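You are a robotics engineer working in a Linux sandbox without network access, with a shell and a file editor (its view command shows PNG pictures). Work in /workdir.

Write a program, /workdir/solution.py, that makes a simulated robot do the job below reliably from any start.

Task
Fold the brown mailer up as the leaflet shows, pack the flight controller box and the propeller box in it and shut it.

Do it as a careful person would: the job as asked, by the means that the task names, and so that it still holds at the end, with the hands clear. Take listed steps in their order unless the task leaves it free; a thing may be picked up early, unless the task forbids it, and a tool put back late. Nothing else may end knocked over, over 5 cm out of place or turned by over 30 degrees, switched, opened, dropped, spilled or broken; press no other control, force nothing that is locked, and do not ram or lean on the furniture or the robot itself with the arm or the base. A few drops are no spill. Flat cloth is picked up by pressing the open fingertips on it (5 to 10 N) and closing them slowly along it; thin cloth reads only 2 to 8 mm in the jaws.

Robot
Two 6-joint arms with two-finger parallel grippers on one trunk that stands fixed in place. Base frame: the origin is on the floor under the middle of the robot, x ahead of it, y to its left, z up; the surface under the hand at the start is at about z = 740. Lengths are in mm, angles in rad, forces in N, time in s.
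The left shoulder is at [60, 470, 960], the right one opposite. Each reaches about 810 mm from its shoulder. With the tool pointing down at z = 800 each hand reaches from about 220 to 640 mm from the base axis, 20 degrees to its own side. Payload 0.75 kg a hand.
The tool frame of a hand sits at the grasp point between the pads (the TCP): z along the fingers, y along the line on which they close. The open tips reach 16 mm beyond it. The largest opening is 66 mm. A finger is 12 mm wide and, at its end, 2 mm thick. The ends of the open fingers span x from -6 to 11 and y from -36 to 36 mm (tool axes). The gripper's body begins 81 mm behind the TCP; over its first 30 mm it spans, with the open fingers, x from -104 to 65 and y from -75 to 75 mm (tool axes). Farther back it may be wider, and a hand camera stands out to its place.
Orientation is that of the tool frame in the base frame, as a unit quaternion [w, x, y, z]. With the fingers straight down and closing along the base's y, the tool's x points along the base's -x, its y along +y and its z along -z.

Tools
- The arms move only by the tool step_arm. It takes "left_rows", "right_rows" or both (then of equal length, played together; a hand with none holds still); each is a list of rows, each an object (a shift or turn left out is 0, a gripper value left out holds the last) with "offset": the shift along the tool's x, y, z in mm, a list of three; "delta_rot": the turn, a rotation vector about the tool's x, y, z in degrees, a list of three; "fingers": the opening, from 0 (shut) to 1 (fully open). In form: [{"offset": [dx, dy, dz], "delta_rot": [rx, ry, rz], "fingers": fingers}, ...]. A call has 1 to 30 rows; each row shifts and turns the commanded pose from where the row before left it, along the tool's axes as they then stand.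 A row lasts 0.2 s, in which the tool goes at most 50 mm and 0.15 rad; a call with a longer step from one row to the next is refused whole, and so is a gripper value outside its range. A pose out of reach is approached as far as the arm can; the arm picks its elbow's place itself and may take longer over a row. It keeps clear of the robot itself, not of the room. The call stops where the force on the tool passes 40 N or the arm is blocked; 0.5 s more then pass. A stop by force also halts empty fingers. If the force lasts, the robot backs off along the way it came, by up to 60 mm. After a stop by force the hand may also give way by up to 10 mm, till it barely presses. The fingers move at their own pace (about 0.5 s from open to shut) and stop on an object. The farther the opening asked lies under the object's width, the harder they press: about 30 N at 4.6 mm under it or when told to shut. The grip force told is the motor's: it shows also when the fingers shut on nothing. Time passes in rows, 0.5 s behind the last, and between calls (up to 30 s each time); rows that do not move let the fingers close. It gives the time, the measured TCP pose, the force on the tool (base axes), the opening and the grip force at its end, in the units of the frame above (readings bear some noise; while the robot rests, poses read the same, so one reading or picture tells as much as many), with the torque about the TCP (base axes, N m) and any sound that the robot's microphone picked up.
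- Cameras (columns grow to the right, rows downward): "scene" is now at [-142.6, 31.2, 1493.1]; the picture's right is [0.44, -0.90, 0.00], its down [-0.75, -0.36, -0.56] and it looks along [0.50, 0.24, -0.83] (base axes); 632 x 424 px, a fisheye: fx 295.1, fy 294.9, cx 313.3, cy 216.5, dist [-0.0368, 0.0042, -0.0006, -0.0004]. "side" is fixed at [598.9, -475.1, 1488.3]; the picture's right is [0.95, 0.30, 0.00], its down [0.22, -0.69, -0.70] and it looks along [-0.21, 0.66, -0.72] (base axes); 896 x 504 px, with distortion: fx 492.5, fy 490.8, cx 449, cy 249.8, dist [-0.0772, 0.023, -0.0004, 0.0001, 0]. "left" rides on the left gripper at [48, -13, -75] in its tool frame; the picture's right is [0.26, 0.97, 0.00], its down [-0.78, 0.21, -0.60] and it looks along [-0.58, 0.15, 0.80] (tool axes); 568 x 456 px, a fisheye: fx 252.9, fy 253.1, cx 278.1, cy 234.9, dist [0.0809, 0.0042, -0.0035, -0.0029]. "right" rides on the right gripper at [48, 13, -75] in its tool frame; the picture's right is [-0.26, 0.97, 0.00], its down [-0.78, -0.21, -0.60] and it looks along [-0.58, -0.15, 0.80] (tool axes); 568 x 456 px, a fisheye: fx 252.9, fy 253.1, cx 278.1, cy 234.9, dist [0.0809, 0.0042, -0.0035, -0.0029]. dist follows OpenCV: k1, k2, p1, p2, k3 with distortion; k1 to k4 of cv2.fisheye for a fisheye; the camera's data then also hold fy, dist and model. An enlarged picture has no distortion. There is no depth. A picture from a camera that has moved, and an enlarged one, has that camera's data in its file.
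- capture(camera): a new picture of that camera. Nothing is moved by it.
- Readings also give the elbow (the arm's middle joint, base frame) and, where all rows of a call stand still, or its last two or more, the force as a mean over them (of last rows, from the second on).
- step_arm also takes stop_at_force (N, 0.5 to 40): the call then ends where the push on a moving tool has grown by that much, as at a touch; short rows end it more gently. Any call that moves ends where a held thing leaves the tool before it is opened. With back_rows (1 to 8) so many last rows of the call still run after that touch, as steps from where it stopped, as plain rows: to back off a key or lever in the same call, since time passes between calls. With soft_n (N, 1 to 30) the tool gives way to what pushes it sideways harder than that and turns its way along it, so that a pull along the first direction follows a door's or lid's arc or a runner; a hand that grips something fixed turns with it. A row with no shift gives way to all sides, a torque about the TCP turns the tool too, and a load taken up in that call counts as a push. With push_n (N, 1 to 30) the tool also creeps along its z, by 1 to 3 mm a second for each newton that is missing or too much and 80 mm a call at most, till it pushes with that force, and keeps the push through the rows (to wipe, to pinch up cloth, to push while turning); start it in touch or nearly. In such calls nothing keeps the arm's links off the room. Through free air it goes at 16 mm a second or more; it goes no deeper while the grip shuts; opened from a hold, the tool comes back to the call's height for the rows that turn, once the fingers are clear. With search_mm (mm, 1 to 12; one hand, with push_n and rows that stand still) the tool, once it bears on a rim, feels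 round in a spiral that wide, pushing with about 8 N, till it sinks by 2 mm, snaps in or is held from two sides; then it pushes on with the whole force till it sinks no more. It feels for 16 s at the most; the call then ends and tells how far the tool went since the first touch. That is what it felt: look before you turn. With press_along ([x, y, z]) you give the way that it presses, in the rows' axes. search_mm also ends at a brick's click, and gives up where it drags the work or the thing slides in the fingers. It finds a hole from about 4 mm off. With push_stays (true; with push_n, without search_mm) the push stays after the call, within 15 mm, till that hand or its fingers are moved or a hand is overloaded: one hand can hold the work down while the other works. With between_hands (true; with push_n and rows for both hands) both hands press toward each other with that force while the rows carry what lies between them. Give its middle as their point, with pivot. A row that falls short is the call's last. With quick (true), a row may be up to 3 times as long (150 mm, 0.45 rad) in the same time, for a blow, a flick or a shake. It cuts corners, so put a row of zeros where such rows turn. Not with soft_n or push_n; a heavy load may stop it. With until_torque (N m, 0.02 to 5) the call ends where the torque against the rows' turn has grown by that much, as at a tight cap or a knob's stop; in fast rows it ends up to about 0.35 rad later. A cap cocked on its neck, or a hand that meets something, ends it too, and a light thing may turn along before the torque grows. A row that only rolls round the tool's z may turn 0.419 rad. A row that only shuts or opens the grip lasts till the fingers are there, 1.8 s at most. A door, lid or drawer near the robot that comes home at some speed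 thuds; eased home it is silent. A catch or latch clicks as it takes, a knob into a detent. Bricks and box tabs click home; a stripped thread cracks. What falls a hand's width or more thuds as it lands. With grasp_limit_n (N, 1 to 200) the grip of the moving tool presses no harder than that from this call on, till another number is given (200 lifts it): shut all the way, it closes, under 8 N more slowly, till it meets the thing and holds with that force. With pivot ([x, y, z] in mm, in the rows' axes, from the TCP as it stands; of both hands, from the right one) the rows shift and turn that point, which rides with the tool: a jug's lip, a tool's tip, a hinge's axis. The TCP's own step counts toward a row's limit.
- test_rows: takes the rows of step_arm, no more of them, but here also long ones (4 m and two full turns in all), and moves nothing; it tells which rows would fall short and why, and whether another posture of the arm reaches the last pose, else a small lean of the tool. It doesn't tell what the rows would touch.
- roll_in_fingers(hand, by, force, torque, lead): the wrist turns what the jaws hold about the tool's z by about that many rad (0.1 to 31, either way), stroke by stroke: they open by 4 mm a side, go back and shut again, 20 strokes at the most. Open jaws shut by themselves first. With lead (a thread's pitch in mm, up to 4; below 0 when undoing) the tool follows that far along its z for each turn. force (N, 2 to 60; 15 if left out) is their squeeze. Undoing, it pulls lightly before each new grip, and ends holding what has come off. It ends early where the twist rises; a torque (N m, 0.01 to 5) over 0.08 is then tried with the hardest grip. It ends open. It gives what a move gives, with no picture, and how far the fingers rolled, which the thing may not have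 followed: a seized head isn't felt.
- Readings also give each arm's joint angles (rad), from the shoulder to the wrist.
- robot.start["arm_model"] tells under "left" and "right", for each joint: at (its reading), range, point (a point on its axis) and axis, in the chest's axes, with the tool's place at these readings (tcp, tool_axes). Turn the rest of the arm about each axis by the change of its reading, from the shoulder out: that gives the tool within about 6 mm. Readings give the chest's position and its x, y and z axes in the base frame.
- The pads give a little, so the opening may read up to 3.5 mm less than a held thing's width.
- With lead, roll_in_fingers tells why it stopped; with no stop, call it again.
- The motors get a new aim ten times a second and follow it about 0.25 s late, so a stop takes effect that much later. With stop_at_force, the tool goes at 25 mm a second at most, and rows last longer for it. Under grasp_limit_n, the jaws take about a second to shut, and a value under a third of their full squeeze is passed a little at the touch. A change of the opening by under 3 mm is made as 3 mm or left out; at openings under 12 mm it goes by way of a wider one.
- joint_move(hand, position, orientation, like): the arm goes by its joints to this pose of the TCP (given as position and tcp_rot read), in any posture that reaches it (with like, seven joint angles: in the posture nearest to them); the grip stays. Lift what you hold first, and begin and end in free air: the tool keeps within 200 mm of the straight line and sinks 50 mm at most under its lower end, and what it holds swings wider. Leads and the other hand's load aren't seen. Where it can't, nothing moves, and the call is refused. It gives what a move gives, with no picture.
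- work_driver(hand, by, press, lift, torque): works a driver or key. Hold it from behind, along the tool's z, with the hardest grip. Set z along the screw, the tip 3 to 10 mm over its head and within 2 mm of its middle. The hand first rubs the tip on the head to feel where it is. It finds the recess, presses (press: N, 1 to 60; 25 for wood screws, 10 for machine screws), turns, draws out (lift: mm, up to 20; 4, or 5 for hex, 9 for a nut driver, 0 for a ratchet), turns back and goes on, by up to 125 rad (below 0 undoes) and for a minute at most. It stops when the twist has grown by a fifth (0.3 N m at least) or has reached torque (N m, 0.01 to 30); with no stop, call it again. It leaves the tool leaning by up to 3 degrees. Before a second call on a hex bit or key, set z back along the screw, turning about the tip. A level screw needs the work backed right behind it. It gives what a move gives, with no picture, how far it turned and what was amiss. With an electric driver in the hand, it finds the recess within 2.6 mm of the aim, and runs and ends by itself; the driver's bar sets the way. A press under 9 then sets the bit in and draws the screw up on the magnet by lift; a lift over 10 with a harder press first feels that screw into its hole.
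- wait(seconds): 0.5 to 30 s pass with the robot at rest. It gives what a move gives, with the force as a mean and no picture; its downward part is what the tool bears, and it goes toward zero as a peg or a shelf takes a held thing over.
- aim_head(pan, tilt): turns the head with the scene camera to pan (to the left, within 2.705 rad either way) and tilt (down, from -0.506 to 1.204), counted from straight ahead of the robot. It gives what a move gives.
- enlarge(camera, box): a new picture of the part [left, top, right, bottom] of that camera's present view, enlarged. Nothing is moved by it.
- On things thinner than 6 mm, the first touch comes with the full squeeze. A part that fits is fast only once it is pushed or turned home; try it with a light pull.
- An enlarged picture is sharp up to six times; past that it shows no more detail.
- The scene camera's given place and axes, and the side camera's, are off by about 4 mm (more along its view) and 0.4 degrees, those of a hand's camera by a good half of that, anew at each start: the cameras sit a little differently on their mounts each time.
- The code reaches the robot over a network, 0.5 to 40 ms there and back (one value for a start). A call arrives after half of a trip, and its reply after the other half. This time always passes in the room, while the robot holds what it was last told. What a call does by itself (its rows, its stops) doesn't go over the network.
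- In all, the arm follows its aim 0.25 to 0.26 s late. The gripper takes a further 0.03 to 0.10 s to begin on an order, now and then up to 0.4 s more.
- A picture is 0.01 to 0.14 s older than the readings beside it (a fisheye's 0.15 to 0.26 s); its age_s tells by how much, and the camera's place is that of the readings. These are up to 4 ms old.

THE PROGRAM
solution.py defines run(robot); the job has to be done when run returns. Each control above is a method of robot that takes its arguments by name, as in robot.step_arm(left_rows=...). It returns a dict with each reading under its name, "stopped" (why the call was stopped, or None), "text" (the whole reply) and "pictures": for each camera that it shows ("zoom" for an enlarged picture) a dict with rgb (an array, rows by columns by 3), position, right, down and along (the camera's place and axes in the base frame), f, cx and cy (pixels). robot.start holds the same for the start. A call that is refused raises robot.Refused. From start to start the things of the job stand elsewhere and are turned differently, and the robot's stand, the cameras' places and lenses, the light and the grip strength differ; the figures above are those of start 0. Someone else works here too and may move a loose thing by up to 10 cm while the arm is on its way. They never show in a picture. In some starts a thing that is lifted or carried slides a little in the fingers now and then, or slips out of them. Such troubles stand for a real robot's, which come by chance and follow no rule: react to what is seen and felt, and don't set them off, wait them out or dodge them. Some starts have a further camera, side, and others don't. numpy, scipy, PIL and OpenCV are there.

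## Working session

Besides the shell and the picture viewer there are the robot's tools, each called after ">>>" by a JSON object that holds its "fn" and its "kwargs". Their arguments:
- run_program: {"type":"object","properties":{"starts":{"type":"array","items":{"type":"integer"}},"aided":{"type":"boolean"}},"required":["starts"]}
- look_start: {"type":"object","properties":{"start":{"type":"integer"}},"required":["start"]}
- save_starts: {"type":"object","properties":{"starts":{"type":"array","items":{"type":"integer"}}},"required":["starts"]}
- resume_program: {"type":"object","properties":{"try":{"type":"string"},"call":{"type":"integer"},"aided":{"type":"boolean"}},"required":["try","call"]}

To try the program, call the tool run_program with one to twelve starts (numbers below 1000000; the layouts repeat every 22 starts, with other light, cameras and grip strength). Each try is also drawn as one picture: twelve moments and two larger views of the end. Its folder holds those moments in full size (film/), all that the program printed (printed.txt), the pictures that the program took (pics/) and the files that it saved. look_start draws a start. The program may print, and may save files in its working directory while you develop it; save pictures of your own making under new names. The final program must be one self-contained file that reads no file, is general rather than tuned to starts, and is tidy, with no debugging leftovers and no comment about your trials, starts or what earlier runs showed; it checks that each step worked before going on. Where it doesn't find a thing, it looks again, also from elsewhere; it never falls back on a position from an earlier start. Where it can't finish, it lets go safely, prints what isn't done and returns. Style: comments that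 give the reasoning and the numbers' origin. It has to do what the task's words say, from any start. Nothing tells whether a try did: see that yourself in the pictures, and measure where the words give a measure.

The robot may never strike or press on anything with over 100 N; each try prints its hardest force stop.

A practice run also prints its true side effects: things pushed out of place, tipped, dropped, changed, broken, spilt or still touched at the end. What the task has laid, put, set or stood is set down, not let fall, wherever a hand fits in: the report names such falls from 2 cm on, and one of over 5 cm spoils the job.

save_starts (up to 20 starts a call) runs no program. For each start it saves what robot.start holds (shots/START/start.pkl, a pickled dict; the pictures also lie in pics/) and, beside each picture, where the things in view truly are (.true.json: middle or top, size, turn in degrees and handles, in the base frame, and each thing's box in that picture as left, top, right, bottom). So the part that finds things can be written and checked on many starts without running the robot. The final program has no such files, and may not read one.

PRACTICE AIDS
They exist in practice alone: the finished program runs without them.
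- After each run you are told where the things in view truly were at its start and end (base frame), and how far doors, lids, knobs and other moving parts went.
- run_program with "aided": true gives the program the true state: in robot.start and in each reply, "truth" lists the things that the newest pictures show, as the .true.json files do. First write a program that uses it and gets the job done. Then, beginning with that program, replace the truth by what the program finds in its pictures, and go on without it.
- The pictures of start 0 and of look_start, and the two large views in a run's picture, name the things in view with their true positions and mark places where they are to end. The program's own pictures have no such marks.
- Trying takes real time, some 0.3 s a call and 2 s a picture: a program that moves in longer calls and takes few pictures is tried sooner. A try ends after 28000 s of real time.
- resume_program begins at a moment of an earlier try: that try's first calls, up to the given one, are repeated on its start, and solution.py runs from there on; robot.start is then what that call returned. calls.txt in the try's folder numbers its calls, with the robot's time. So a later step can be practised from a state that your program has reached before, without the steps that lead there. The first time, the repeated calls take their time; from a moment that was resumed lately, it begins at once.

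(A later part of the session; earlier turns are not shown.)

```bash
cd /workdir; cat src/d_find.py src/e_work.py
```

```text
class Box:
    """One of the things to pack. It is all of one colour, but for a white strip along its top."""

    def __init__(self, name, length, width, channel, parking, berth):
        self.name, self.size, self.channel = name, vec(length, width, 18), channel
        self.parking, self.berth = parking, berth
        self.place, self.heading = None, 0.0    # the middle of its underside, and where its length points

    def faces(self, place, heading, eye, strip):
        """The faces that are seen from the eye, less this share of the top, as corners in the base frame."""
        ring = np.array([(-1, -1, 0), (1, -1, 0), (1, 1, 0), (-1, 1, 0)]) / 2
        faces = [np.maximum(ring, (-1, strip - 0.5, 0)) + Z]
        faces += [np.array([a, b, b + Z, a + Z]) for a, b in zip(ring, np.roll(ring, -1, axis=0))]
        faces = [place + face * self.size @ about(Z, heading).T for face in faces]
        return [f for f in faces if np.cross(f[1] - f[0], f[2] - f[1]) @ (eye - f[0]) > 0]

    def match(self, view, middle, reach, step, headings):
        """The pose within `reach` of `middle` that best covers what has the box's colour, with the share
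        of the box that is seen there. Colour in a band around it counts against it, and a light strip for
        it. What the robot hides, or the card from the head camera, is left out."""
        half = int(75 / step)
        corner = middle + vec(*(-reach - half * step), self.size[2])
        colours = view.from_above(corner, 2 * (reach + half * step) + step, step)
        own, others = colours[..., self.channel], np.delete(colours, self.channel, axis=2).mean(axis=2)
        tinted = ((own - others) / (own + others + 20) > 0.17).astype(np.uint8)
        tinted = cv2.morphologyEx(tinted, cv2.MORPH_CLOSE, np.ones((int(11 / step) | 1,) * 2))    # the lettering
        hidden = (colours.max(axis=2) < 50) | (view.arm is None) & (colours[..., 0] > 1.6 * colours[..., 2])
        hidden = hidden.astype(np.uint8)
        for patch in cv2.findContours(tinted, cv2.RETR_EXTERNAL, cv2.CHAIN_APPROX_SIMPLE)[0]:
            cv2.fillConvexPoly(hidden, cv2.convexHull(patch), 1)        # glare bites pieces out of a patch
        cover, light = np.where(tinted, 1, hidden - 1.0), np.log(colours.min(axis=2) + 40)

        def silhouette(heading, strip):
            shape = np.zeros((2 * half + 1,) * 2, np.uint8)
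            for face in self.faces(middle, heading, view.place, strip):
                rays = face - view.place
                cells = (view.place + rays * (corner[2] - view.place[2]) / rays[:, 2:] - middle) / step + half
                cv2.fillConvexPoly(shape, np.round(16 * cells[:, 1::-1]).astype(np.int32), 1, shift=4)
            return shape

        def under(image, pattern):
            return cv2.matchTemplate(image.astype(np.float32), pattern.astype(np.float32), cv2.TM_CCORR)

        best = (-np.inf, 0, middle, 0)
        for heading in headings:
            whole, coloured = silhouette(heading, 0), silhouette(heading, 0.31)
            around, strip = cv2.dilate(whole, np.ones((int(24 / step) | 1,) * 2)), whole - coloured
            lighter = under(light, strip / strip.sum() - (around - whole) / (around - whole).sum())
            for shape, bonus in ((coloured, 0.3 * np.minimum(lighter, 0.6)), (whole, 0)):   # or lying on its face
                share = (under(cover, shape) - under(tinted, around - shape)) / shape.sum()
                cell = np.unravel_index(np.argmax(share + bonus), share.shape)
                if (share + bonus)[cell] > best[0]:
                    best = (share + bonus)[cell], share[cell], middle + vec(*(step * np.array(cell) - reach), 0), heading
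        return best[1:]

    def find(self, view, middle, reach):
        """Look for the box in a view, first roughly and then finely. Returns whether it was seen."""
        _, place, _ = self.match(view, middle, vec(*reach), 4, range(0, 360, 15))
        _, place, heading = self.match(view, place, vec(24, 24), 2, range(0, 360, 6))
        share, place, heading = self.match(view, place, vec(5, 5), 1, heading + np.arange(-6, 7))
        trace("box", self.name[:4], share, place, heading)
        if share > 0.5:
            self.place, self.heading = place, heading
        return share > 0.5


# ---------------------------------------------------------------------------------------------
# Working on the mailer. Places are given in its frame and written for the right hand; the left
# hand mirrors them. A stance is (azimuth, lean, spin) as in attitude().
# ---------------------------------------------------------------------------------------------
# Both hands reach all of the blank here, and it stays on the table and clear of the battery packs.
HOME = Mailer(372, 84, -90)
TRAY_HOME = Mailer(373, 68, -90)            # the tray is narrower, and the right hand has to reach into it
AWAY = (400, -50, 240), (-30, 10, -90)      # where a hand waits, out of the head camera's view
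LOOKOUT = (200, -20, 200), (0, 25, -90)      # from here a hand's camera sees all of the mailer
BESIDE = (235, 0, 120)                      # here a hand can turn any way without touching the standing lid
# Poses from which the hand cameras see the blank with all joints of the wrist turned differently.
SURVEY = (((150, 0, 120), (-30, 5, 0)), ((110, -10, 65), (-20, 35, 85)), ((130, 60, 90), (10, 30, 40)),
          ((120, 20, 75), (-70, 25, -90)), ((110, 40, 70), (15, 48, -100)), ((110, 90, 80), (-35, 25, -150)))
ON_SIDE_PANEL, ASTRIDE_WALL = (0, 20, -90), (-86, 22, -85)      # stances that clear the standing walls and lid
# Places on the blank, well inside a panel, where a fingertip can press.
PRESS_SPOTS = np.array([(side * x, y, 0.0) for side in (-1, 1) for x, y in (
    (125, -25), (125, 0), (125, 25), (192, 0), (60, 0), (0, -85), (60, -88), (0, 88), (60, 88), (0, 170), (50, 170))])


class Worker:
    def __init__(self, hands, eyes):
        self.hands, self.eyes = hands, eyes
        self.left, self.right = self.arms = hands.left, hands.right
        self.short = 0.0                    # how far short of HOME the flat blank has to stay
        self.ahead = 0.0                    # how far beyond HOME the present step needs the mailer
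        self.locked = []                    # the arms on whose side the wall has clicked home

    @property
    def mailer(self):
        return self.eyes.mailer

    def at(self, arm, place, stance, gap=0.0, force=(0, 0, 0), finger=0, frame=None):
        """A waypoint. With finger = +1 or -1, place is that of the fingertip on that side of the tool's
        y axis, not of the middle between the two."""
        mirror = vec(arm.side, 1, 1)
        axes = attitude(*stance) if isinstance(stance, tuple) else stance
        place = np.array(place, float) - finger * axes[:, 1] * gap / 2
        axes = mirror[:, None] * axes * vec(1, arm.side, 1)
        return (frame or self.mailer).pose(place * mirror, axes, gap, np.array(force, float) * mirror)

    def tip(self, arm, finger=0):
        """Where the hand, or one fingertip, truly is, in the terms of at()."""
        place, axes = self.hands.where(arm)
        mirror = vec(arm.side, 1, 1)
        return self.mailer.local(place + finger * arm.side * axes[:, 1] * self.hands.gap(arm) / 2) * mirror

    def go(self, arm, path, step=32.0, free=False):
        return self.hands.move({arm: path}, step, trim=[arm] if free else [])

    def stance_now(self, arm):
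        """The tool axes that the hand was last told, in the terms of at()."""
        return vec(arm.side, 1, 1)[:, None] * (self.mailer.axes.T @ arm.true_pose(arm.q)[1]) * vec(1, arm.side, 1)

    def leave(self, arm, *places):
        """Draw the hand back by way of these places to its own side, without turning it."""
        axes, gap = self.stance_now(arm), self.hands.gap(arm)
        self.go(arm, [self.at(arm, place, axes, gap) for place in (*places, BESIDE)], 24, free=True)

    def come(self, arm, stance, gap, *places):
        """Turn the hand while it is beside the mailer, then bring it in by way of these places."""
        self.go(arm, [self.at(arm, place, stance, gap) for place in (BESIDE, *places)], 28, free=True)

    def go_away(self, *arms):
        self.hands.move({arm: [self.at(arm, *AWAY, OPEN, frame=HOME)] for arm in arms}, trim=arms)

    def draw_back(self):
        """After a snag the hands let go of the card, back out along their fingers and go aside."""
        for arm in sorted(self.arms, key=lambda arm: -arm.force[2]) if self.mailer else ():     # a holding hand goes last
            (place, axes), gap = self.hands.where(arm), min(OPEN, self.hands.gap(arm) + 8)
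            if self.tip(arm)[0] > 300:
                continue
            way = [Pose(place - back * axes[:, 2] + 0.2 * back * Z, axes, gap) for back in (0, 10, 40, 70, 95)]
            for _ in range(3):
                try:
                    self.go(arm, [pose for pose in way if arm.joints_for(pose.place, axes) is not None] or way, 10)
                    self.go(arm, [Pose(*self.hands.where(arm))], free=True)
                    self.go(arm, [self.at(arm, (*BESIDE[:2], max(BESIDE[2], self.tip(arm)[2])), AWAY[1], gap)], 20, free=True)
                    break
                except Snag:
                    way = way[2:] or way
        self.go_away(*self.arms)

    def look(self, expected=None):
        """Look at the mailer with the head camera, and if need be again with the hands away or from a hand."""
        for elsewhere in (None, None, self.right, self.left):
            try:
                if elsewhere:
                    self.go(elsewhere, [self.at(elsewhere, *LOOKOUT, OPEN, frame=HOME)], free=True)
                    self.hands.wait(0.6)
                self.eyes.look(expected, elsewhere and self.eyes.hand_view(elsewhere))
                return
            except Snag:
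                self.go_away(*self.arms)
        raise Trouble("the mailer is no longer seen")

    def attempt(self, what, step, expected):
        """Take a step and look at the creases that it works on."""
        trace("--", what)
        self.align()
        try:
            expected = step() or expected
        except Snag as snag:
            print(f"{what}: {snag}")
            trace("SNAG", snag)
            check("snag")
            self.draw_back()
        self.look(expected)

    def persist(self, what, step, expected, done, tries=3):
        """Take a step again until it is seen to be done."""
        for _ in range(tries):
            if not done(self.mailer.angles):
                self.attempt(what, step, expected)
        if not done(self.mailer.angles):
            raise Trouble(f"{what} did not work in {tries} tries")

    def survey(self):
        """Find the blank and calibrate both arms on it."""
        for _ in range(3):
            self.go_away(*self.arms)
            if not self.eyes.find_blank():
                continue
            views = [self.eyes.head_view(self.mailer.origin + self.mailer.axes @ vec(0, 70, 0), 250)]
            for place, stance in SURVEY:
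                self.hands.move({arm: [self.at(arm, place, stance, OPEN, frame=HOME)] for arm in self.arms},
                                trim=self.arms)
                self.hands.wait(0.6)        # the arm settles, and a picture is up to 0.26 s old
                views += [self.eyes.hand_view(arm) for arm in self.arms]
            if self.eyes.calibrate(views):
                return
        raise Trouble("the flat mailer was not found")

    def align(self):
        """Bring the mailer home. The blank slides to within a few mm; the tray is dragged less exactly."""
        near, square = (15, 7) if self.locked else (9, 3)
        home = TRAY_HOME if len(self.locked) == 2 else HOME
        for _ in range(9):
            start, angles = self.mailer, self.mailer.angles
            flat = angles["back"] < 20
            shift = home.origin + (-self.short if flat else self.ahead) * X - start.origin
            swing = wrap(home.heading - start.heading)
            trace("align", shift, swing)
            if np.linalg.norm(shift) < near and abs(swing) < square:
                return
            if angles["flap"] > 20 or not self.locked and max(angles["left outer"], angles["right outer"]) > 10:
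                return                      # there is nothing to take it by
            part = shift * 90 / max(90, np.linalg.norm(shift)), np.clip(swing, -30, 30)
            try:
                if self.locked:
                    self.drag(self.locked[0], *part)
                else:
                    self.slide(*part)
            except Snag as snag:
                print(f"moving the mailer: {snag}")
                trace("SNAG", snag)
                self.draw_back()
            self.go_away(*self.arms)
            self.look()
            stuck = (start.origin + shift - self.mailer.origin)[0] > 6
            if flat and stuck and np.linalg.norm(shift) < 40 and abs(swing) < 10:   # the flap has met the leaflet's stand
                self.short = min(30, HOME.origin[0] - self.mailer.origin[0])
        if np.linalg.norm(shift) > 30 or abs(swing) > 10:
            raise Trouble("the mailer does not slide into reach")

    def slide(self, shift, swing):
        """Rubber grips card better than card grips the table, so the blank follows two fingertips that press
        on it far apart. Once a wall stands they press on the side panels."""
        start, left, right = self.mailer, self.left, self.right
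        flat = start.angles["back"] < 20

        def carried(spot, share):
            return start.origin + share * shift + spot @ about(Z, start.heading + share * swing).T

        def footing(arm):
            """A spot to press on, and the tool's axes, that are within easy reach all the way."""
            wish = vec(385, 105 - 140 * arm.side, TABLE)
            nearest = sorted(PRESS_SPOTS, key=lambda spot: np.linalg.norm(carried(spot, 0.5) - wish))
            for spot in nearest[:3] if flat else [145 * arm.side * X]:
                for lean in (28, 18, 8) if flat else (20, 35, 48):
                    axes = attitude(-120 * arm.side, lean, 180) if flat else self.at(arm, Z, (0, lean, -90)).axes
                    if all(arm.joints_for(carried(spot, share) + height * Z, axes, 0.1) is not None
                           for share in (0, 0.5, 1) for height in (0, 80)):
                        return spot, axes
            raise Snag(f"the {arm.name} hand finds nothing to press on")

        footings = {arm: footing(arm) for arm in self.arms}

        def poses(share, height, lead=dict.fromkeys(self.arms, 0), rows=1):
            return {arm: [Pose(carried(spot, share) + height * Z + lead[arm], axes, 0)] * rows
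                    for arm, (spot, axes) in footings.items()}

        def behind(share):
            return {arm: (path[0].place - self.hands.where(arm)[0]) * (X + Y) for arm, path in poses(share, 0).items()}

        if not flat:
            self.hands.move({arm: [self.at(arm, BESIDE, ON_SIDE_PANEL)] for arm in self.arms}, trim=self.arms)
        self.hands.move(poses(0, 60))
        self.hands.move(poses(0, 10), 16, trim=self.arms)
        self.hands.move(poses(0, 10, rows=7), push_n=6)
        landed, lead = behind(0), dict.fromkeys(self.arms, 0)
        self.hands.move(poses(0.5, 10), 4, push_n=6)
        # The soft arms trail by up to 25 mm. They are led on until they have made that up, but for what
        # would only stretch the card, and are eased before they lift.
        for _ in range(4):
            self.hands.move(poses(1, 10, lead, rows=2), 4, push_n=6)
            lag = {arm: now - landed[arm] for arm, now in behind(1).items()}
            across = unit(carried(footings[left][0], 1) - carried(footings[right][0], 1))
            lag = {arm: lag[arm] + arm.side * across * (across @ (lag[left] - lag[right])) / 2 for arm in lag}
            trace("lag", lag[left], lag[right])
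            lead = {arm: np.clip(lead[arm] + lag[arm], -35, 35) for arm in lag}
            if max(map(np.linalg.norm, lag.values())) < 2.5 or any(
                    arm.joints_for(path[0].place, path[0].axes, 0.03) is None for arm, path in poses(1, 10, lead).items()):
                break
        self.hands.move(poses(1, 10), 8, push_n=6)
        self.hands.move(poses(1, 80), 12, trim=self.arms)
        self.eyes.mailer = Mailer(*(start.origin + shift)[:2], start.heading + swing, start.angles)

    def drag(self, arm, shift, swing):
        """Take the mailer by a locked side wall and draw it over the table."""
        start, grip, stance = self.mailer, (EAR_X, -10, 42), (-90, 22, -90)
        self.come(arm, stance, 40, (150, -10, 100), (EAR_X, -10, 90))
        self.go(arm, [self.at(arm, grip, stance, 40)], 10)
        self.hands.move({arm: [self.at(arm, grip, stance)] * 6}, grasp_limit_n=30)
        self.eyes.mailer = Mailer(*(start.origin + shift)[:2], start.heading + swing, start.angles)
        self.go(arm, [self.at(arm, grip, stance)], 5)
        self.go(arm, [self.at(arm, grip, stance, 40)] * 4)
        self.leave(arm, (EAR_X, -10, 90), (150, -10, 100))

    def hold(self, arm, x, y, stance, gap=0, newtons=18, level=CARD):
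        """Press the card down with the fingertips, which hover 10 mm over the spot."""
        self.go(arm, [self.at(arm, (x, y, level + 1), stance, gap, (0, 0, -8))], 5)
        touch = self.tip(arm)
        trace("hold", touch)
        if abs(touch[2] - level - 1) > 5:
            raise Snag("the holding hand did not come down on the card")
        self.go(arm, [self.at(arm, touch, stance, gap, -newtons * Z)])
```

```bash
cd /workdir; cat src/f_fold.py
```

```text
PRYING = (0, 11, -90)                       # the lean keeps the inner finger off the card
CREASE_MOMENT = 0.95                        # N mm per mm of length that a crease takes while it is folded
SPATULA = (0, 60, -90)                      # low enough for the lower finger to slip under a pried panel

# The left hand folds the front and the back wall, in stances that go by the wall's angle. The right one holds
# the blank: its stance, its opening, its way in and the spot where it presses. One fingertip keeps the blank
# from turning only if it stands roughly in line with the push.
Wall = namedtuple("Wall", "name end stances holding span way_in spot")
# The lid goes on from the back wall, so there the hand turns along and keeps it between its fingers.
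BACK = Wall("back", 1, {0: SPATULA, 25: (3, 71, -68), 60: (9, 77, -28), 100: (33, 63, 28), 130: (55, 49, 50), 165: (60, 47, 51)},
            (-72, 39, 42), 0, [(170, -20, 80), (50, -15, 45)], (20, -20))
FRONT = Wall("front", -1, {0: SPATULA, 30: (-12, 64, -125), 60: (-22, 58, -158), 125: (-25, 56, -160), 160: (-26, 51, -161)},
             (-86, 20, 94), 56, [(170, 5, 100), (45, 5, 90)], (38, 34))


class Folder(Worker):
    """The folding steps. A crease springs back by four tenths of the angle that it was bent to, so
    walls and ears are folded nearly flat for a few seconds and then stand square by themselves."""

    def __init__(self, hands, eyes):
        super().__init__(hands, eyes)
        self.pried = Counter()

    def pry(self, arm, crease, reach, degrees):
        """Raise a flat panel, which ends `reach` mm beyond its crease. No finger gets under
        it, so the outer fingertip stands on the table, pushes against the panel's edge and takes it along by
        friction. Too light a foot climbs the edge, too heavy a one sticks to the table: attempts differ."""
        down, push = ((3, 7), (5, 9), (2, 6), (7, 11))[self.pried[arm, reach] % 4]
        self.pried[arm, reach] += 1

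        def pose(radius, angle, force, lift=0.0):
            return self.at(arm, crease + radius * (X * cos(angle) + Z * sin(angle)) + lift * Z, PRYING, 50, force, -1)

        self.go(arm, [pose(reach + 8, 0, 0 * Z, 40), pose(reach + 8, 0, 0 * Z, 11)], 16, free=True)
        self.go(arm, [pose(reach + 8, 0, -4 * Z)], 4)
        crease = vec(crease[0], crease[1], self.tip(arm, -1)[2])
        self.go(arm, [pose(reach + 8, 0, -down * Z - 2 * X), pose(reach, 0, -down * Z - push * X)], 3)
        trace("edge", crease[2], self.tip(arm, -1) - reach * X - crease)
        radius = self.tip(arm, -1)[0] - crease[0]
        self.go(arm, [pose(radius, a, Z - np.interp(degrees - a, (-6, 12), (0, 5)) * (X * cos(a) + Z * sin(a)))
                      for a in (0, 3, *np.linspace(8, degrees, 8))], 7)
        self.go(arm, [pose(reach + 22, a, 0 * Z) for a in (degrees - 5, 25)], 16, free=True)

    def behind(self, wall, angle, x, radius, load=0):
        """The left hand's lower finger behind the wall. Past 134 degrees the ears' roots bear on the base."""
        along, inward = vec(0, wall.end * cos(angle), sin(angle)), vec(0, -wall.end * sin(angle), cos(angle))
        place = vec(x, wall.end * WALL_Y, 0) + radius * along + np.interp(angle, (0, 45), (2, -2)) * inward
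        gap = OPEN if wall is BACK else np.interp(angle, (100, 130), (OPEN, 30))
        force = CREASE_MOMENT * 180 / radius * inward - np.interp(angle, (125, 158), (0, 13)) * Z
        return self.at(self.left, place, blend(angle, wall.stances), gap, load * force, finger=-1)

    def swing(self, wall, start, stop, x, radius, loads):
        count = int(abs(stop - start) / 9) + 2
        self.go(self.left, [self.behind(wall, angle, x, radius, load) for angle, load
                            in zip(np.linspace(start, stop, count), np.linspace(*loads, count))], 12)

    def hold_blank(self, wall, spot):
        """The right hand comes in, or steps over from where it holds, and presses on this spot."""
        arm, (azimuth, lean, spin) = self.right, wall.holding
        stance = azimuth, lean - arm.crowding(self.at(arm, (*spot, 0), wall.holding)) / 2.8, spin    # 2.8 mm a degree
        if arm.force.any():
            self.go(arm, [self.at(arm, (*place, 16), stance, wall.span) for place in (self.tip(arm)[:2], spot)], 16, free=True)
        else:
            self.come(arm, stance, wall.span, *wall.way_in, (*spot, 13))
        self.hold(arm, *spot, stance, wall.span)

    def leave_blank(self, wall):
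        self.leave(self.left)
        self.leave(self.right, (*self.tip(self.right)[:2], 13), *wall.way_in[::-1])

    def pry_handle(self, handle, crease, reach):
        """A finger would wedge under the wall itself. So a small panel on it is pried up as a handle."""
        self.come(self.left, PRYING, 50)
        for _ in range(5):
            if self.mailer.angles[handle] <= 10:
                self.pry(self.left, crease, reach, 50)
                self.go(self.left, [self.at(self.left, (180, crease[1], 40), PRYING, 50, finger=-1)], 20, free=True)
                self.eyes.look({handle: 15})
        if self.mailer.angles[handle] <= 10:
            raise Snag(f"the {handle} does not come off the table")

    def slip_under(self, *places):
        poses = [self.at(self.left, place, SPATULA, OPEN, finger=-1) for place in places]
        self.go(self.left, poses[:1], 20, free=True)
        self.go(self.left, poses[1:], 8)

    def lift_back_wall(self):
        """Lift the lid by its wing until it is upright, after which the back wall stays ajar."""
        self.hold_blank(BACK, (70, 145))
        self.pry_handle("left wing", vec(WING_X, 176, 0), WING_END - WING_X)
        self.hold_blank(BACK, vec(*BACK.spot) + (0, 14 + self.short))
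        self.slip_under((160, 180, 14), (145, 180, 5), (108, 180, 5), (92, 180, 7), (74, 180, 13))
        check("in")
        self.swing(BACK, 8, 96, 74, 123, (1, 1))
        check("96")
        self.swing(BACK, 85, 40, 78, 123, (0.5, 0))
        self.go(self.left, [self.behind(BACK, 36, 175, 123)], 16, free=True)
        self.leave_blank(BACK)

    def lift_front_wall(self):
        """Lift the front wall by its ear and get the finger behind it. Returns the finger's angle there."""
        self.hold_blank(FRONT, (38, 2))
        self.pry_handle("left front ear", vec(EAR_X, -76, 0), EAR_END - EAR_X)
        self.slip_under((160, -100, 14), (150, -100, 5), (125, -104, 5), (100, -107, 6), (76, -108, 7))
        self.swing(FRONT, 10, 80, 79, 53, (1, 1))
        check("75")
        self.swing(FRONT, 70, 20, 82, 53, (0.5, 0))
        # The pried ear would dig into the card beside the base like a pawl, so it is bent back flat.
        self.go(self.left, [self.behind(FRONT, *spot) for spot in ((15, 170, 53), (80, 170, 42), (80, 130, 42))], 16, free=True)
        self.go(self.left, [self.behind(FRONT, angle, 130, 38, -0.4) for angle in (60, 45, 30, 15, 6, 6)], 8)
        self.go(self.left, [self.behind(FRONT, *spot) for spot in ((35, 140, 40), (35, 170, 45), (8, 170, 53))], 16, free=True)
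        self.go(self.left, [self.behind(FRONT, 8, 110, 53), self.behind(FRONT, 12, 66, 53)], 10, free=True)
        self.hold_blank(FRONT, FRONT.spot)
        return 12

    def fold_wall(self, wall, radius):
        """Fold the wall over, with the finger this far from its crease, and hold it while the crease settles."""
        ajar = min(self.mailer.angles[wall.name] - 12, 58)
        if ajar < 10:
            ajar = self.lift_front_wall()
        else:
            self.hold_blank(wall, wall.spot)
            self.come(self.left, blend(ajar, wall.stances), OPEN)
            self.go(self.left, [self.behind(wall, ajar, x, radius) for x in (185, 66)], 16, free=True)
        check("behind")
        self.swing(wall, ajar + 8, 110, 66, radius, (0.6, 1))
        check("110")
        self.swing(wall, 115, 158, 66, radius, (1, 1))
        self.hands.wait(20 if wall is BACK else 10)
        check("158")
        self.swing(wall, 150, 75, 66, radius, (0.7, 0))
        self.go(self.left, [self.behind(wall, 70, 190, radius)])
        self.leave_blank(wall)

    def raise_walls(self):
        self.persist("lifting the back wall", self.lift_back_wall, {"back": 42, "lid": 2, "left wing": 20},
                     lambda angles: angles["back"] > 22)
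        D.stage("lift")
        self.ahead = min(22, self.right.crowding(self.at(self.right, (*BACK.spot, 0), BACK.holding, frame=HOME)))
        trace("ahead", self.ahead)
        # The lid's weight pulls the back wall outward. Under 85 degrees its ears would keep the side walls from locking.
        for radius in (57, 59, 61):
            if 22 < self.mailer.angles["back"] < 86:
                self.attempt("raising the back wall", lambda: self.fold_wall(BACK, radius), {"back": 88, "lid": -20, "left wing": 20})
        if self.mailer.angles["back"] < 75:
            raise Trouble("the back wall does not stay up")
        self.ahead = 0.0
        D.stage("back")
        self.persist("raising the front wall", lambda: self.fold_wall(FRONT, 53),
                     {"front": 88, "left front ear": -12, "right front ear": -20}, lambda angles: angles["front"] > 78)

    def fold_ear(self, arm, wall):
        """Shut fingers come in low from the side and take the ear round until it nearly meets its wall."""
        end = 1 if wall == "back" else -1
        stances = {"back": {20: (8, 56, -22), 95: (-3, 51, -19), 170: (-20, 55, -33)},
                   "front": {-45: (3, 56, -35), 20: (-8, 56, -35), 95: (0, 51, -25), 170: (21, 55, -19)}}[wall]
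        height = 22                         # low down, where the wall gives least
        root = vec(EAR_X, end * (WALL_Y + height / np.tan(np.radians(max(60, self.mailer.angles[wall])))), height)

        def pose(angle, radius=42, load=0, lift=0):
            along, inward = vec(cos(angle), -end * sin(angle), 0), vec(-sin(angle), -end * cos(angle), 0)
            place = root + radius * along + np.interp(angle, (90, 150), (-4, 0)) * inward + lift * Z
            return self.at(arm, place, blend(angle, stances), 0, load * CREASE_MOMENT * 58 / radius * inward)

        start = -60 if wall == "back" else -45      # folding the wall over has bent its ears back by up to 45 and 25 degrees
        self.go(arm, [pose(10, 72, lift=20), pose(-25, 72, lift=14), pose(start, 66, lift=8), pose(start, lift=6)], 20, free=True)
        self.go(arm, [pose(angle, load=1) for angle in np.linspace(start + 15, 170, 21)], 10)
        self.hands.wait(1)
        self.go(arm, [pose(angle) for angle in (150, 130, 110, 90, 70)] + [pose(40, 60), pose(25, 72, lift=20)], 14)

    def fold_ears_on(self, arm):
        holder, beside = self.hands.other(arm), ON_SIDE_PANEL
        self.come(holder, beside, 0, (180, 0, 35), (140, 0, 13))
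        self.hold(holder, 140, 0, beside, newtons=20)
        self.come(arm, (8, 56, -22), 0, (190, 50, 50))
        for wall in ("back", "front"):
            if self.mailer.angles[f"{arm.name} {wall} ear"] < 78:
                self.fold_ear(arm, wall)
        self.leave(arm)
        if arm is self.left:
            self.stand_walls(arm)
        self.leave(holder, (143, 0, 15), (180, 0, 35))

    def fold_ears(self):
        for arm in (self.right, self.left):
            ears = {f"{arm.name} {wall} ear": 92 for wall in ("back", "front")}
            self.persist(f"folding the {arm.name} ears in", lambda: self.fold_ears_on(arm),
                         {"front": 86, "back": 86} | ears, lambda angles: all(angles[ear] >= 78 for ear in ears))
        for _ in range(2):
            if min(self.mailer.angles["front"], self.mailer.angles["back"]) < 82:
                self.attempt("standing the walls up", lambda: self.fold_ears_on(self.left), {"front": 86, "back": 86})

    def stand_walls(self, arm):
        """A worked crease stays anywhere within 17 degrees, and folding the ears has pushed the walls to
        the outer end of that range. There the ears would stand in the way of the side walls' tops."""
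        stance, lid = (18, 56, -20), self.mailer.angles["lid"]

        def behind_lid(back, x=76):
            place = vec(x, WALL_Y + 3, 0) + HEIGHT * vec(0, cos(back), sin(back)) + 50 * vec(0, cos(back + lid), sin(back + lid))
            return self.at(arm, place, stance)

        self.come(arm, stance, 0)
        self.go(arm, [behind_lid(58, 170), behind_lid(58)], 20, free=True)
        self.go(arm, [behind_lid(back) for back in (70, 82, 92, 92)], 10)
        check("stand")
        self.go(arm, [behind_lid(78), behind_lid(70, 170)], 10)
        self.leave(arm)
        self.come(arm, PRYING, 0, (110, -92, 90))
        self.go(arm, [self.at(arm, (60, y, z), PRYING) for y, z in ((-92, 80), (-92, 48), (-59, 48), (-59, 48), (-72, 48), (-75, 90))], 10)
        self.leave(arm, (150, -60, 110))

    def roll_side(self, arm):
        """Raise the outer wall, roll the inner one over the ears and pinch the two together."""
        holder, holding = self.hands.other(arm), (0, 8, 55)
        stances = {65: (8, 50, -90), 110: (8, 45, -90), 150: (3, 35, -90), 180: (-25, 21, -90), 210: (-66, 21, -89),
                   240: (-82, 22, -88), 270: ASTRIDE_WALL}
        clicks = self.hands.clicks
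        self.come(holder, holding, 0, (170, -15, 100), (40, -15, 90), (40, -10, 13))
        self.hold(holder, 40, -10, holding, newtons=17)

        def pose(angle, finger, radius=42, load=1):
            """A fingertip behind the inner wall, which has turned by this angle in all."""
            outer, stance = np.clip(angle - 35, 0, 90), blend(angle, stances)
            place = vec(SIDE_X, 0, CARD / 2)
            for length, toward in ((HEIGHT, outer), (INNER_X - TOP_X, (outer + angle) / 2), (radius, angle), (2, angle - 90)):
                place += length * vec(cos(toward), 0, sin(toward))
            lever = radius + np.interp(angle, (190, 220), (INNER_X - TOP_X, 0))
            force = load * (1.2 if outer < 90 else CREASE_MOMENT * 108 / lever) * vec(-sin(angle), 0, cos(angle))
            behind_wall = (place[0] - SIDE_X - np.interp(angle, (170, 200), (16, 3))) / attitude(*stance)[0, 1]
            return self.at(arm, place, stance, OPEN if angle < 130 else min(OPEN, behind_wall), force, finger)

        def bent():
            return self.mailer.angles[arm.name + " inner"] + self.mailer.angles[arm.name + " top"]

        # The wall's top has two creases, and the first to give goes on giving. A finger that starts close to
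        # them and slides away from them loads the outer one more, which has to be folded first.
        radii = {70: (28,), 115: (16,), 190: (31,), 232: (51,), 265: (35,)}
        self.come(arm, PRYING, 50)
        if self.mailer.angles[arm.name + " outer"] < 18:
            for _ in range(5):
                self.pry(arm, vec((TOP_X + INNER_X) / 2, 0, 0), INNER_END - (TOP_X + INNER_X) / 2, 62)
                self.go(arm, [self.at(arm, (265, 0, 45), PRYING, 50, finger=-1)], 20, free=True)
                self.eyes.look({arm.name + " inner": 15})
                if bent() > 8:
                    break
            # The outer finger slips under the pried wall and lifts the whole side. It comes down only
            # just beyond the wall's edge, since other things lie close by.
            self.go(arm, [pose(22, -1, 84, 0), pose(14, -1, 76, 0)], 20, free=True)
            self.go(arm, [pose(8, -1, 70, 0), pose(8, -1, 52, 0)] + [pose(angle, -1) for angle in range(16, 127, 10)], 9)
            check("126")
            self.go(arm, [pose(angle, -1, 42, 0) for angle in (105, 85, 65, 48)] + [pose(40, -1, 95, 0)], 16)
        if bent() > 70:
            # A rolled wall has sprung open again. The outer finger stands it up, and the hand turns about that finger.
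            self.go(arm, [self.at(arm, (x, 0, z), SPATULA, OPEN, finger=-1) for x, z in ((235, 100), (175, 32))], 20, free=True)
            self.go(arm, [self.at(arm, (x, 0, z), SPATULA, OPEN, finger=-1) for x, z in ((120, 31), (104, 36), (94, 44))]
                    + [self.at(arm, (95, 0, 44), (-8, 40, -90), 40, finger=-1)], 9)
            self.go(arm, [pose(angle, 1, radius) for angle, radius in ((220, 33), (226, 42), (232, 51))], 5)
        else:
            # Now the inner finger rolls it, while the outer one keeps the outer wall from springing back.
            self.go(arm, [self.at(arm, (x, 0, z), stances[65], OPEN, finger=1) for x, z in ((235, 130), (235, 80), (200, 78))], 20, free=True)
            self.go(arm, [pose(angle, 1, *blend(angle, radii)) for angle in range(70, 191, 10)], 9)
            check("190")
            self.go(arm, [pose(angle, 1, *blend(angle, radii)) for angle in range(197, 233, 7)], 5)
        check("232")
        self.go(arm, [pose(angle, 1, *blend(angle, radii)) for angle in range(235, 266, 5)], 3)
        check("265")

        def pinch(height, gap, push=0):
            return self.at(arm, (EAR_X, 0, height), stances[270], gap, -push * Z)

        for push in (14, 20, 26):
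            self.hands.move({arm: [pinch(33, 0)] * 5}, grasp_limit_n=30)
            self.hands.move({arm: [pinch(33, 0), pinch(28, 0, push - 2), pinch(16, 0, push)]}, 3, grasp_limit_n=push / 2 + 2)
            check("down")
            self.hands.move({arm: [pinch(20, 0), pinch(20, 24), pinch(20, 24)]}, grasp_limit_n=30)
            if self.hands.clicks >= clicks + 2:
                break
            self.go(arm, [pinch(33, 18)], 8)
        self.leave(arm, (EAR_X, -10, 90), (150, -20, 110))
        self.leave(holder, (40, -10, 15), (40, -15, 90), (170, -15, 100))
        if self.hands.clicks == clicks:
            raise Snag("the tabs did not click")
        self.locked.append(arm)
        self.eyes.fix({f"{arm.name} {part}": angle for part, angle in
                       (("top", 81), ("inner", 99), ("front ear", 90), ("back ear", 90))})
        return {arm.name + " outer": 90}

    def roll_sides(self):
        for arm in self.arms:
            outer, top, inner = (f"{arm.name} {part}" for part in ("outer", "top", "inner"))
            self.persist(f"locking the {arm.name} side wall", lambda: self.roll_side(arm),
                         {outer: 45, inner: 50, top: 40}, lambda angles: arm in self.locked and angles[outer] > 80, tries=4)
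            self.eyes.fix({outer: 90, "front": 89.5, "back": 89.5})
            D.stage("roll_" + arm.name)
```

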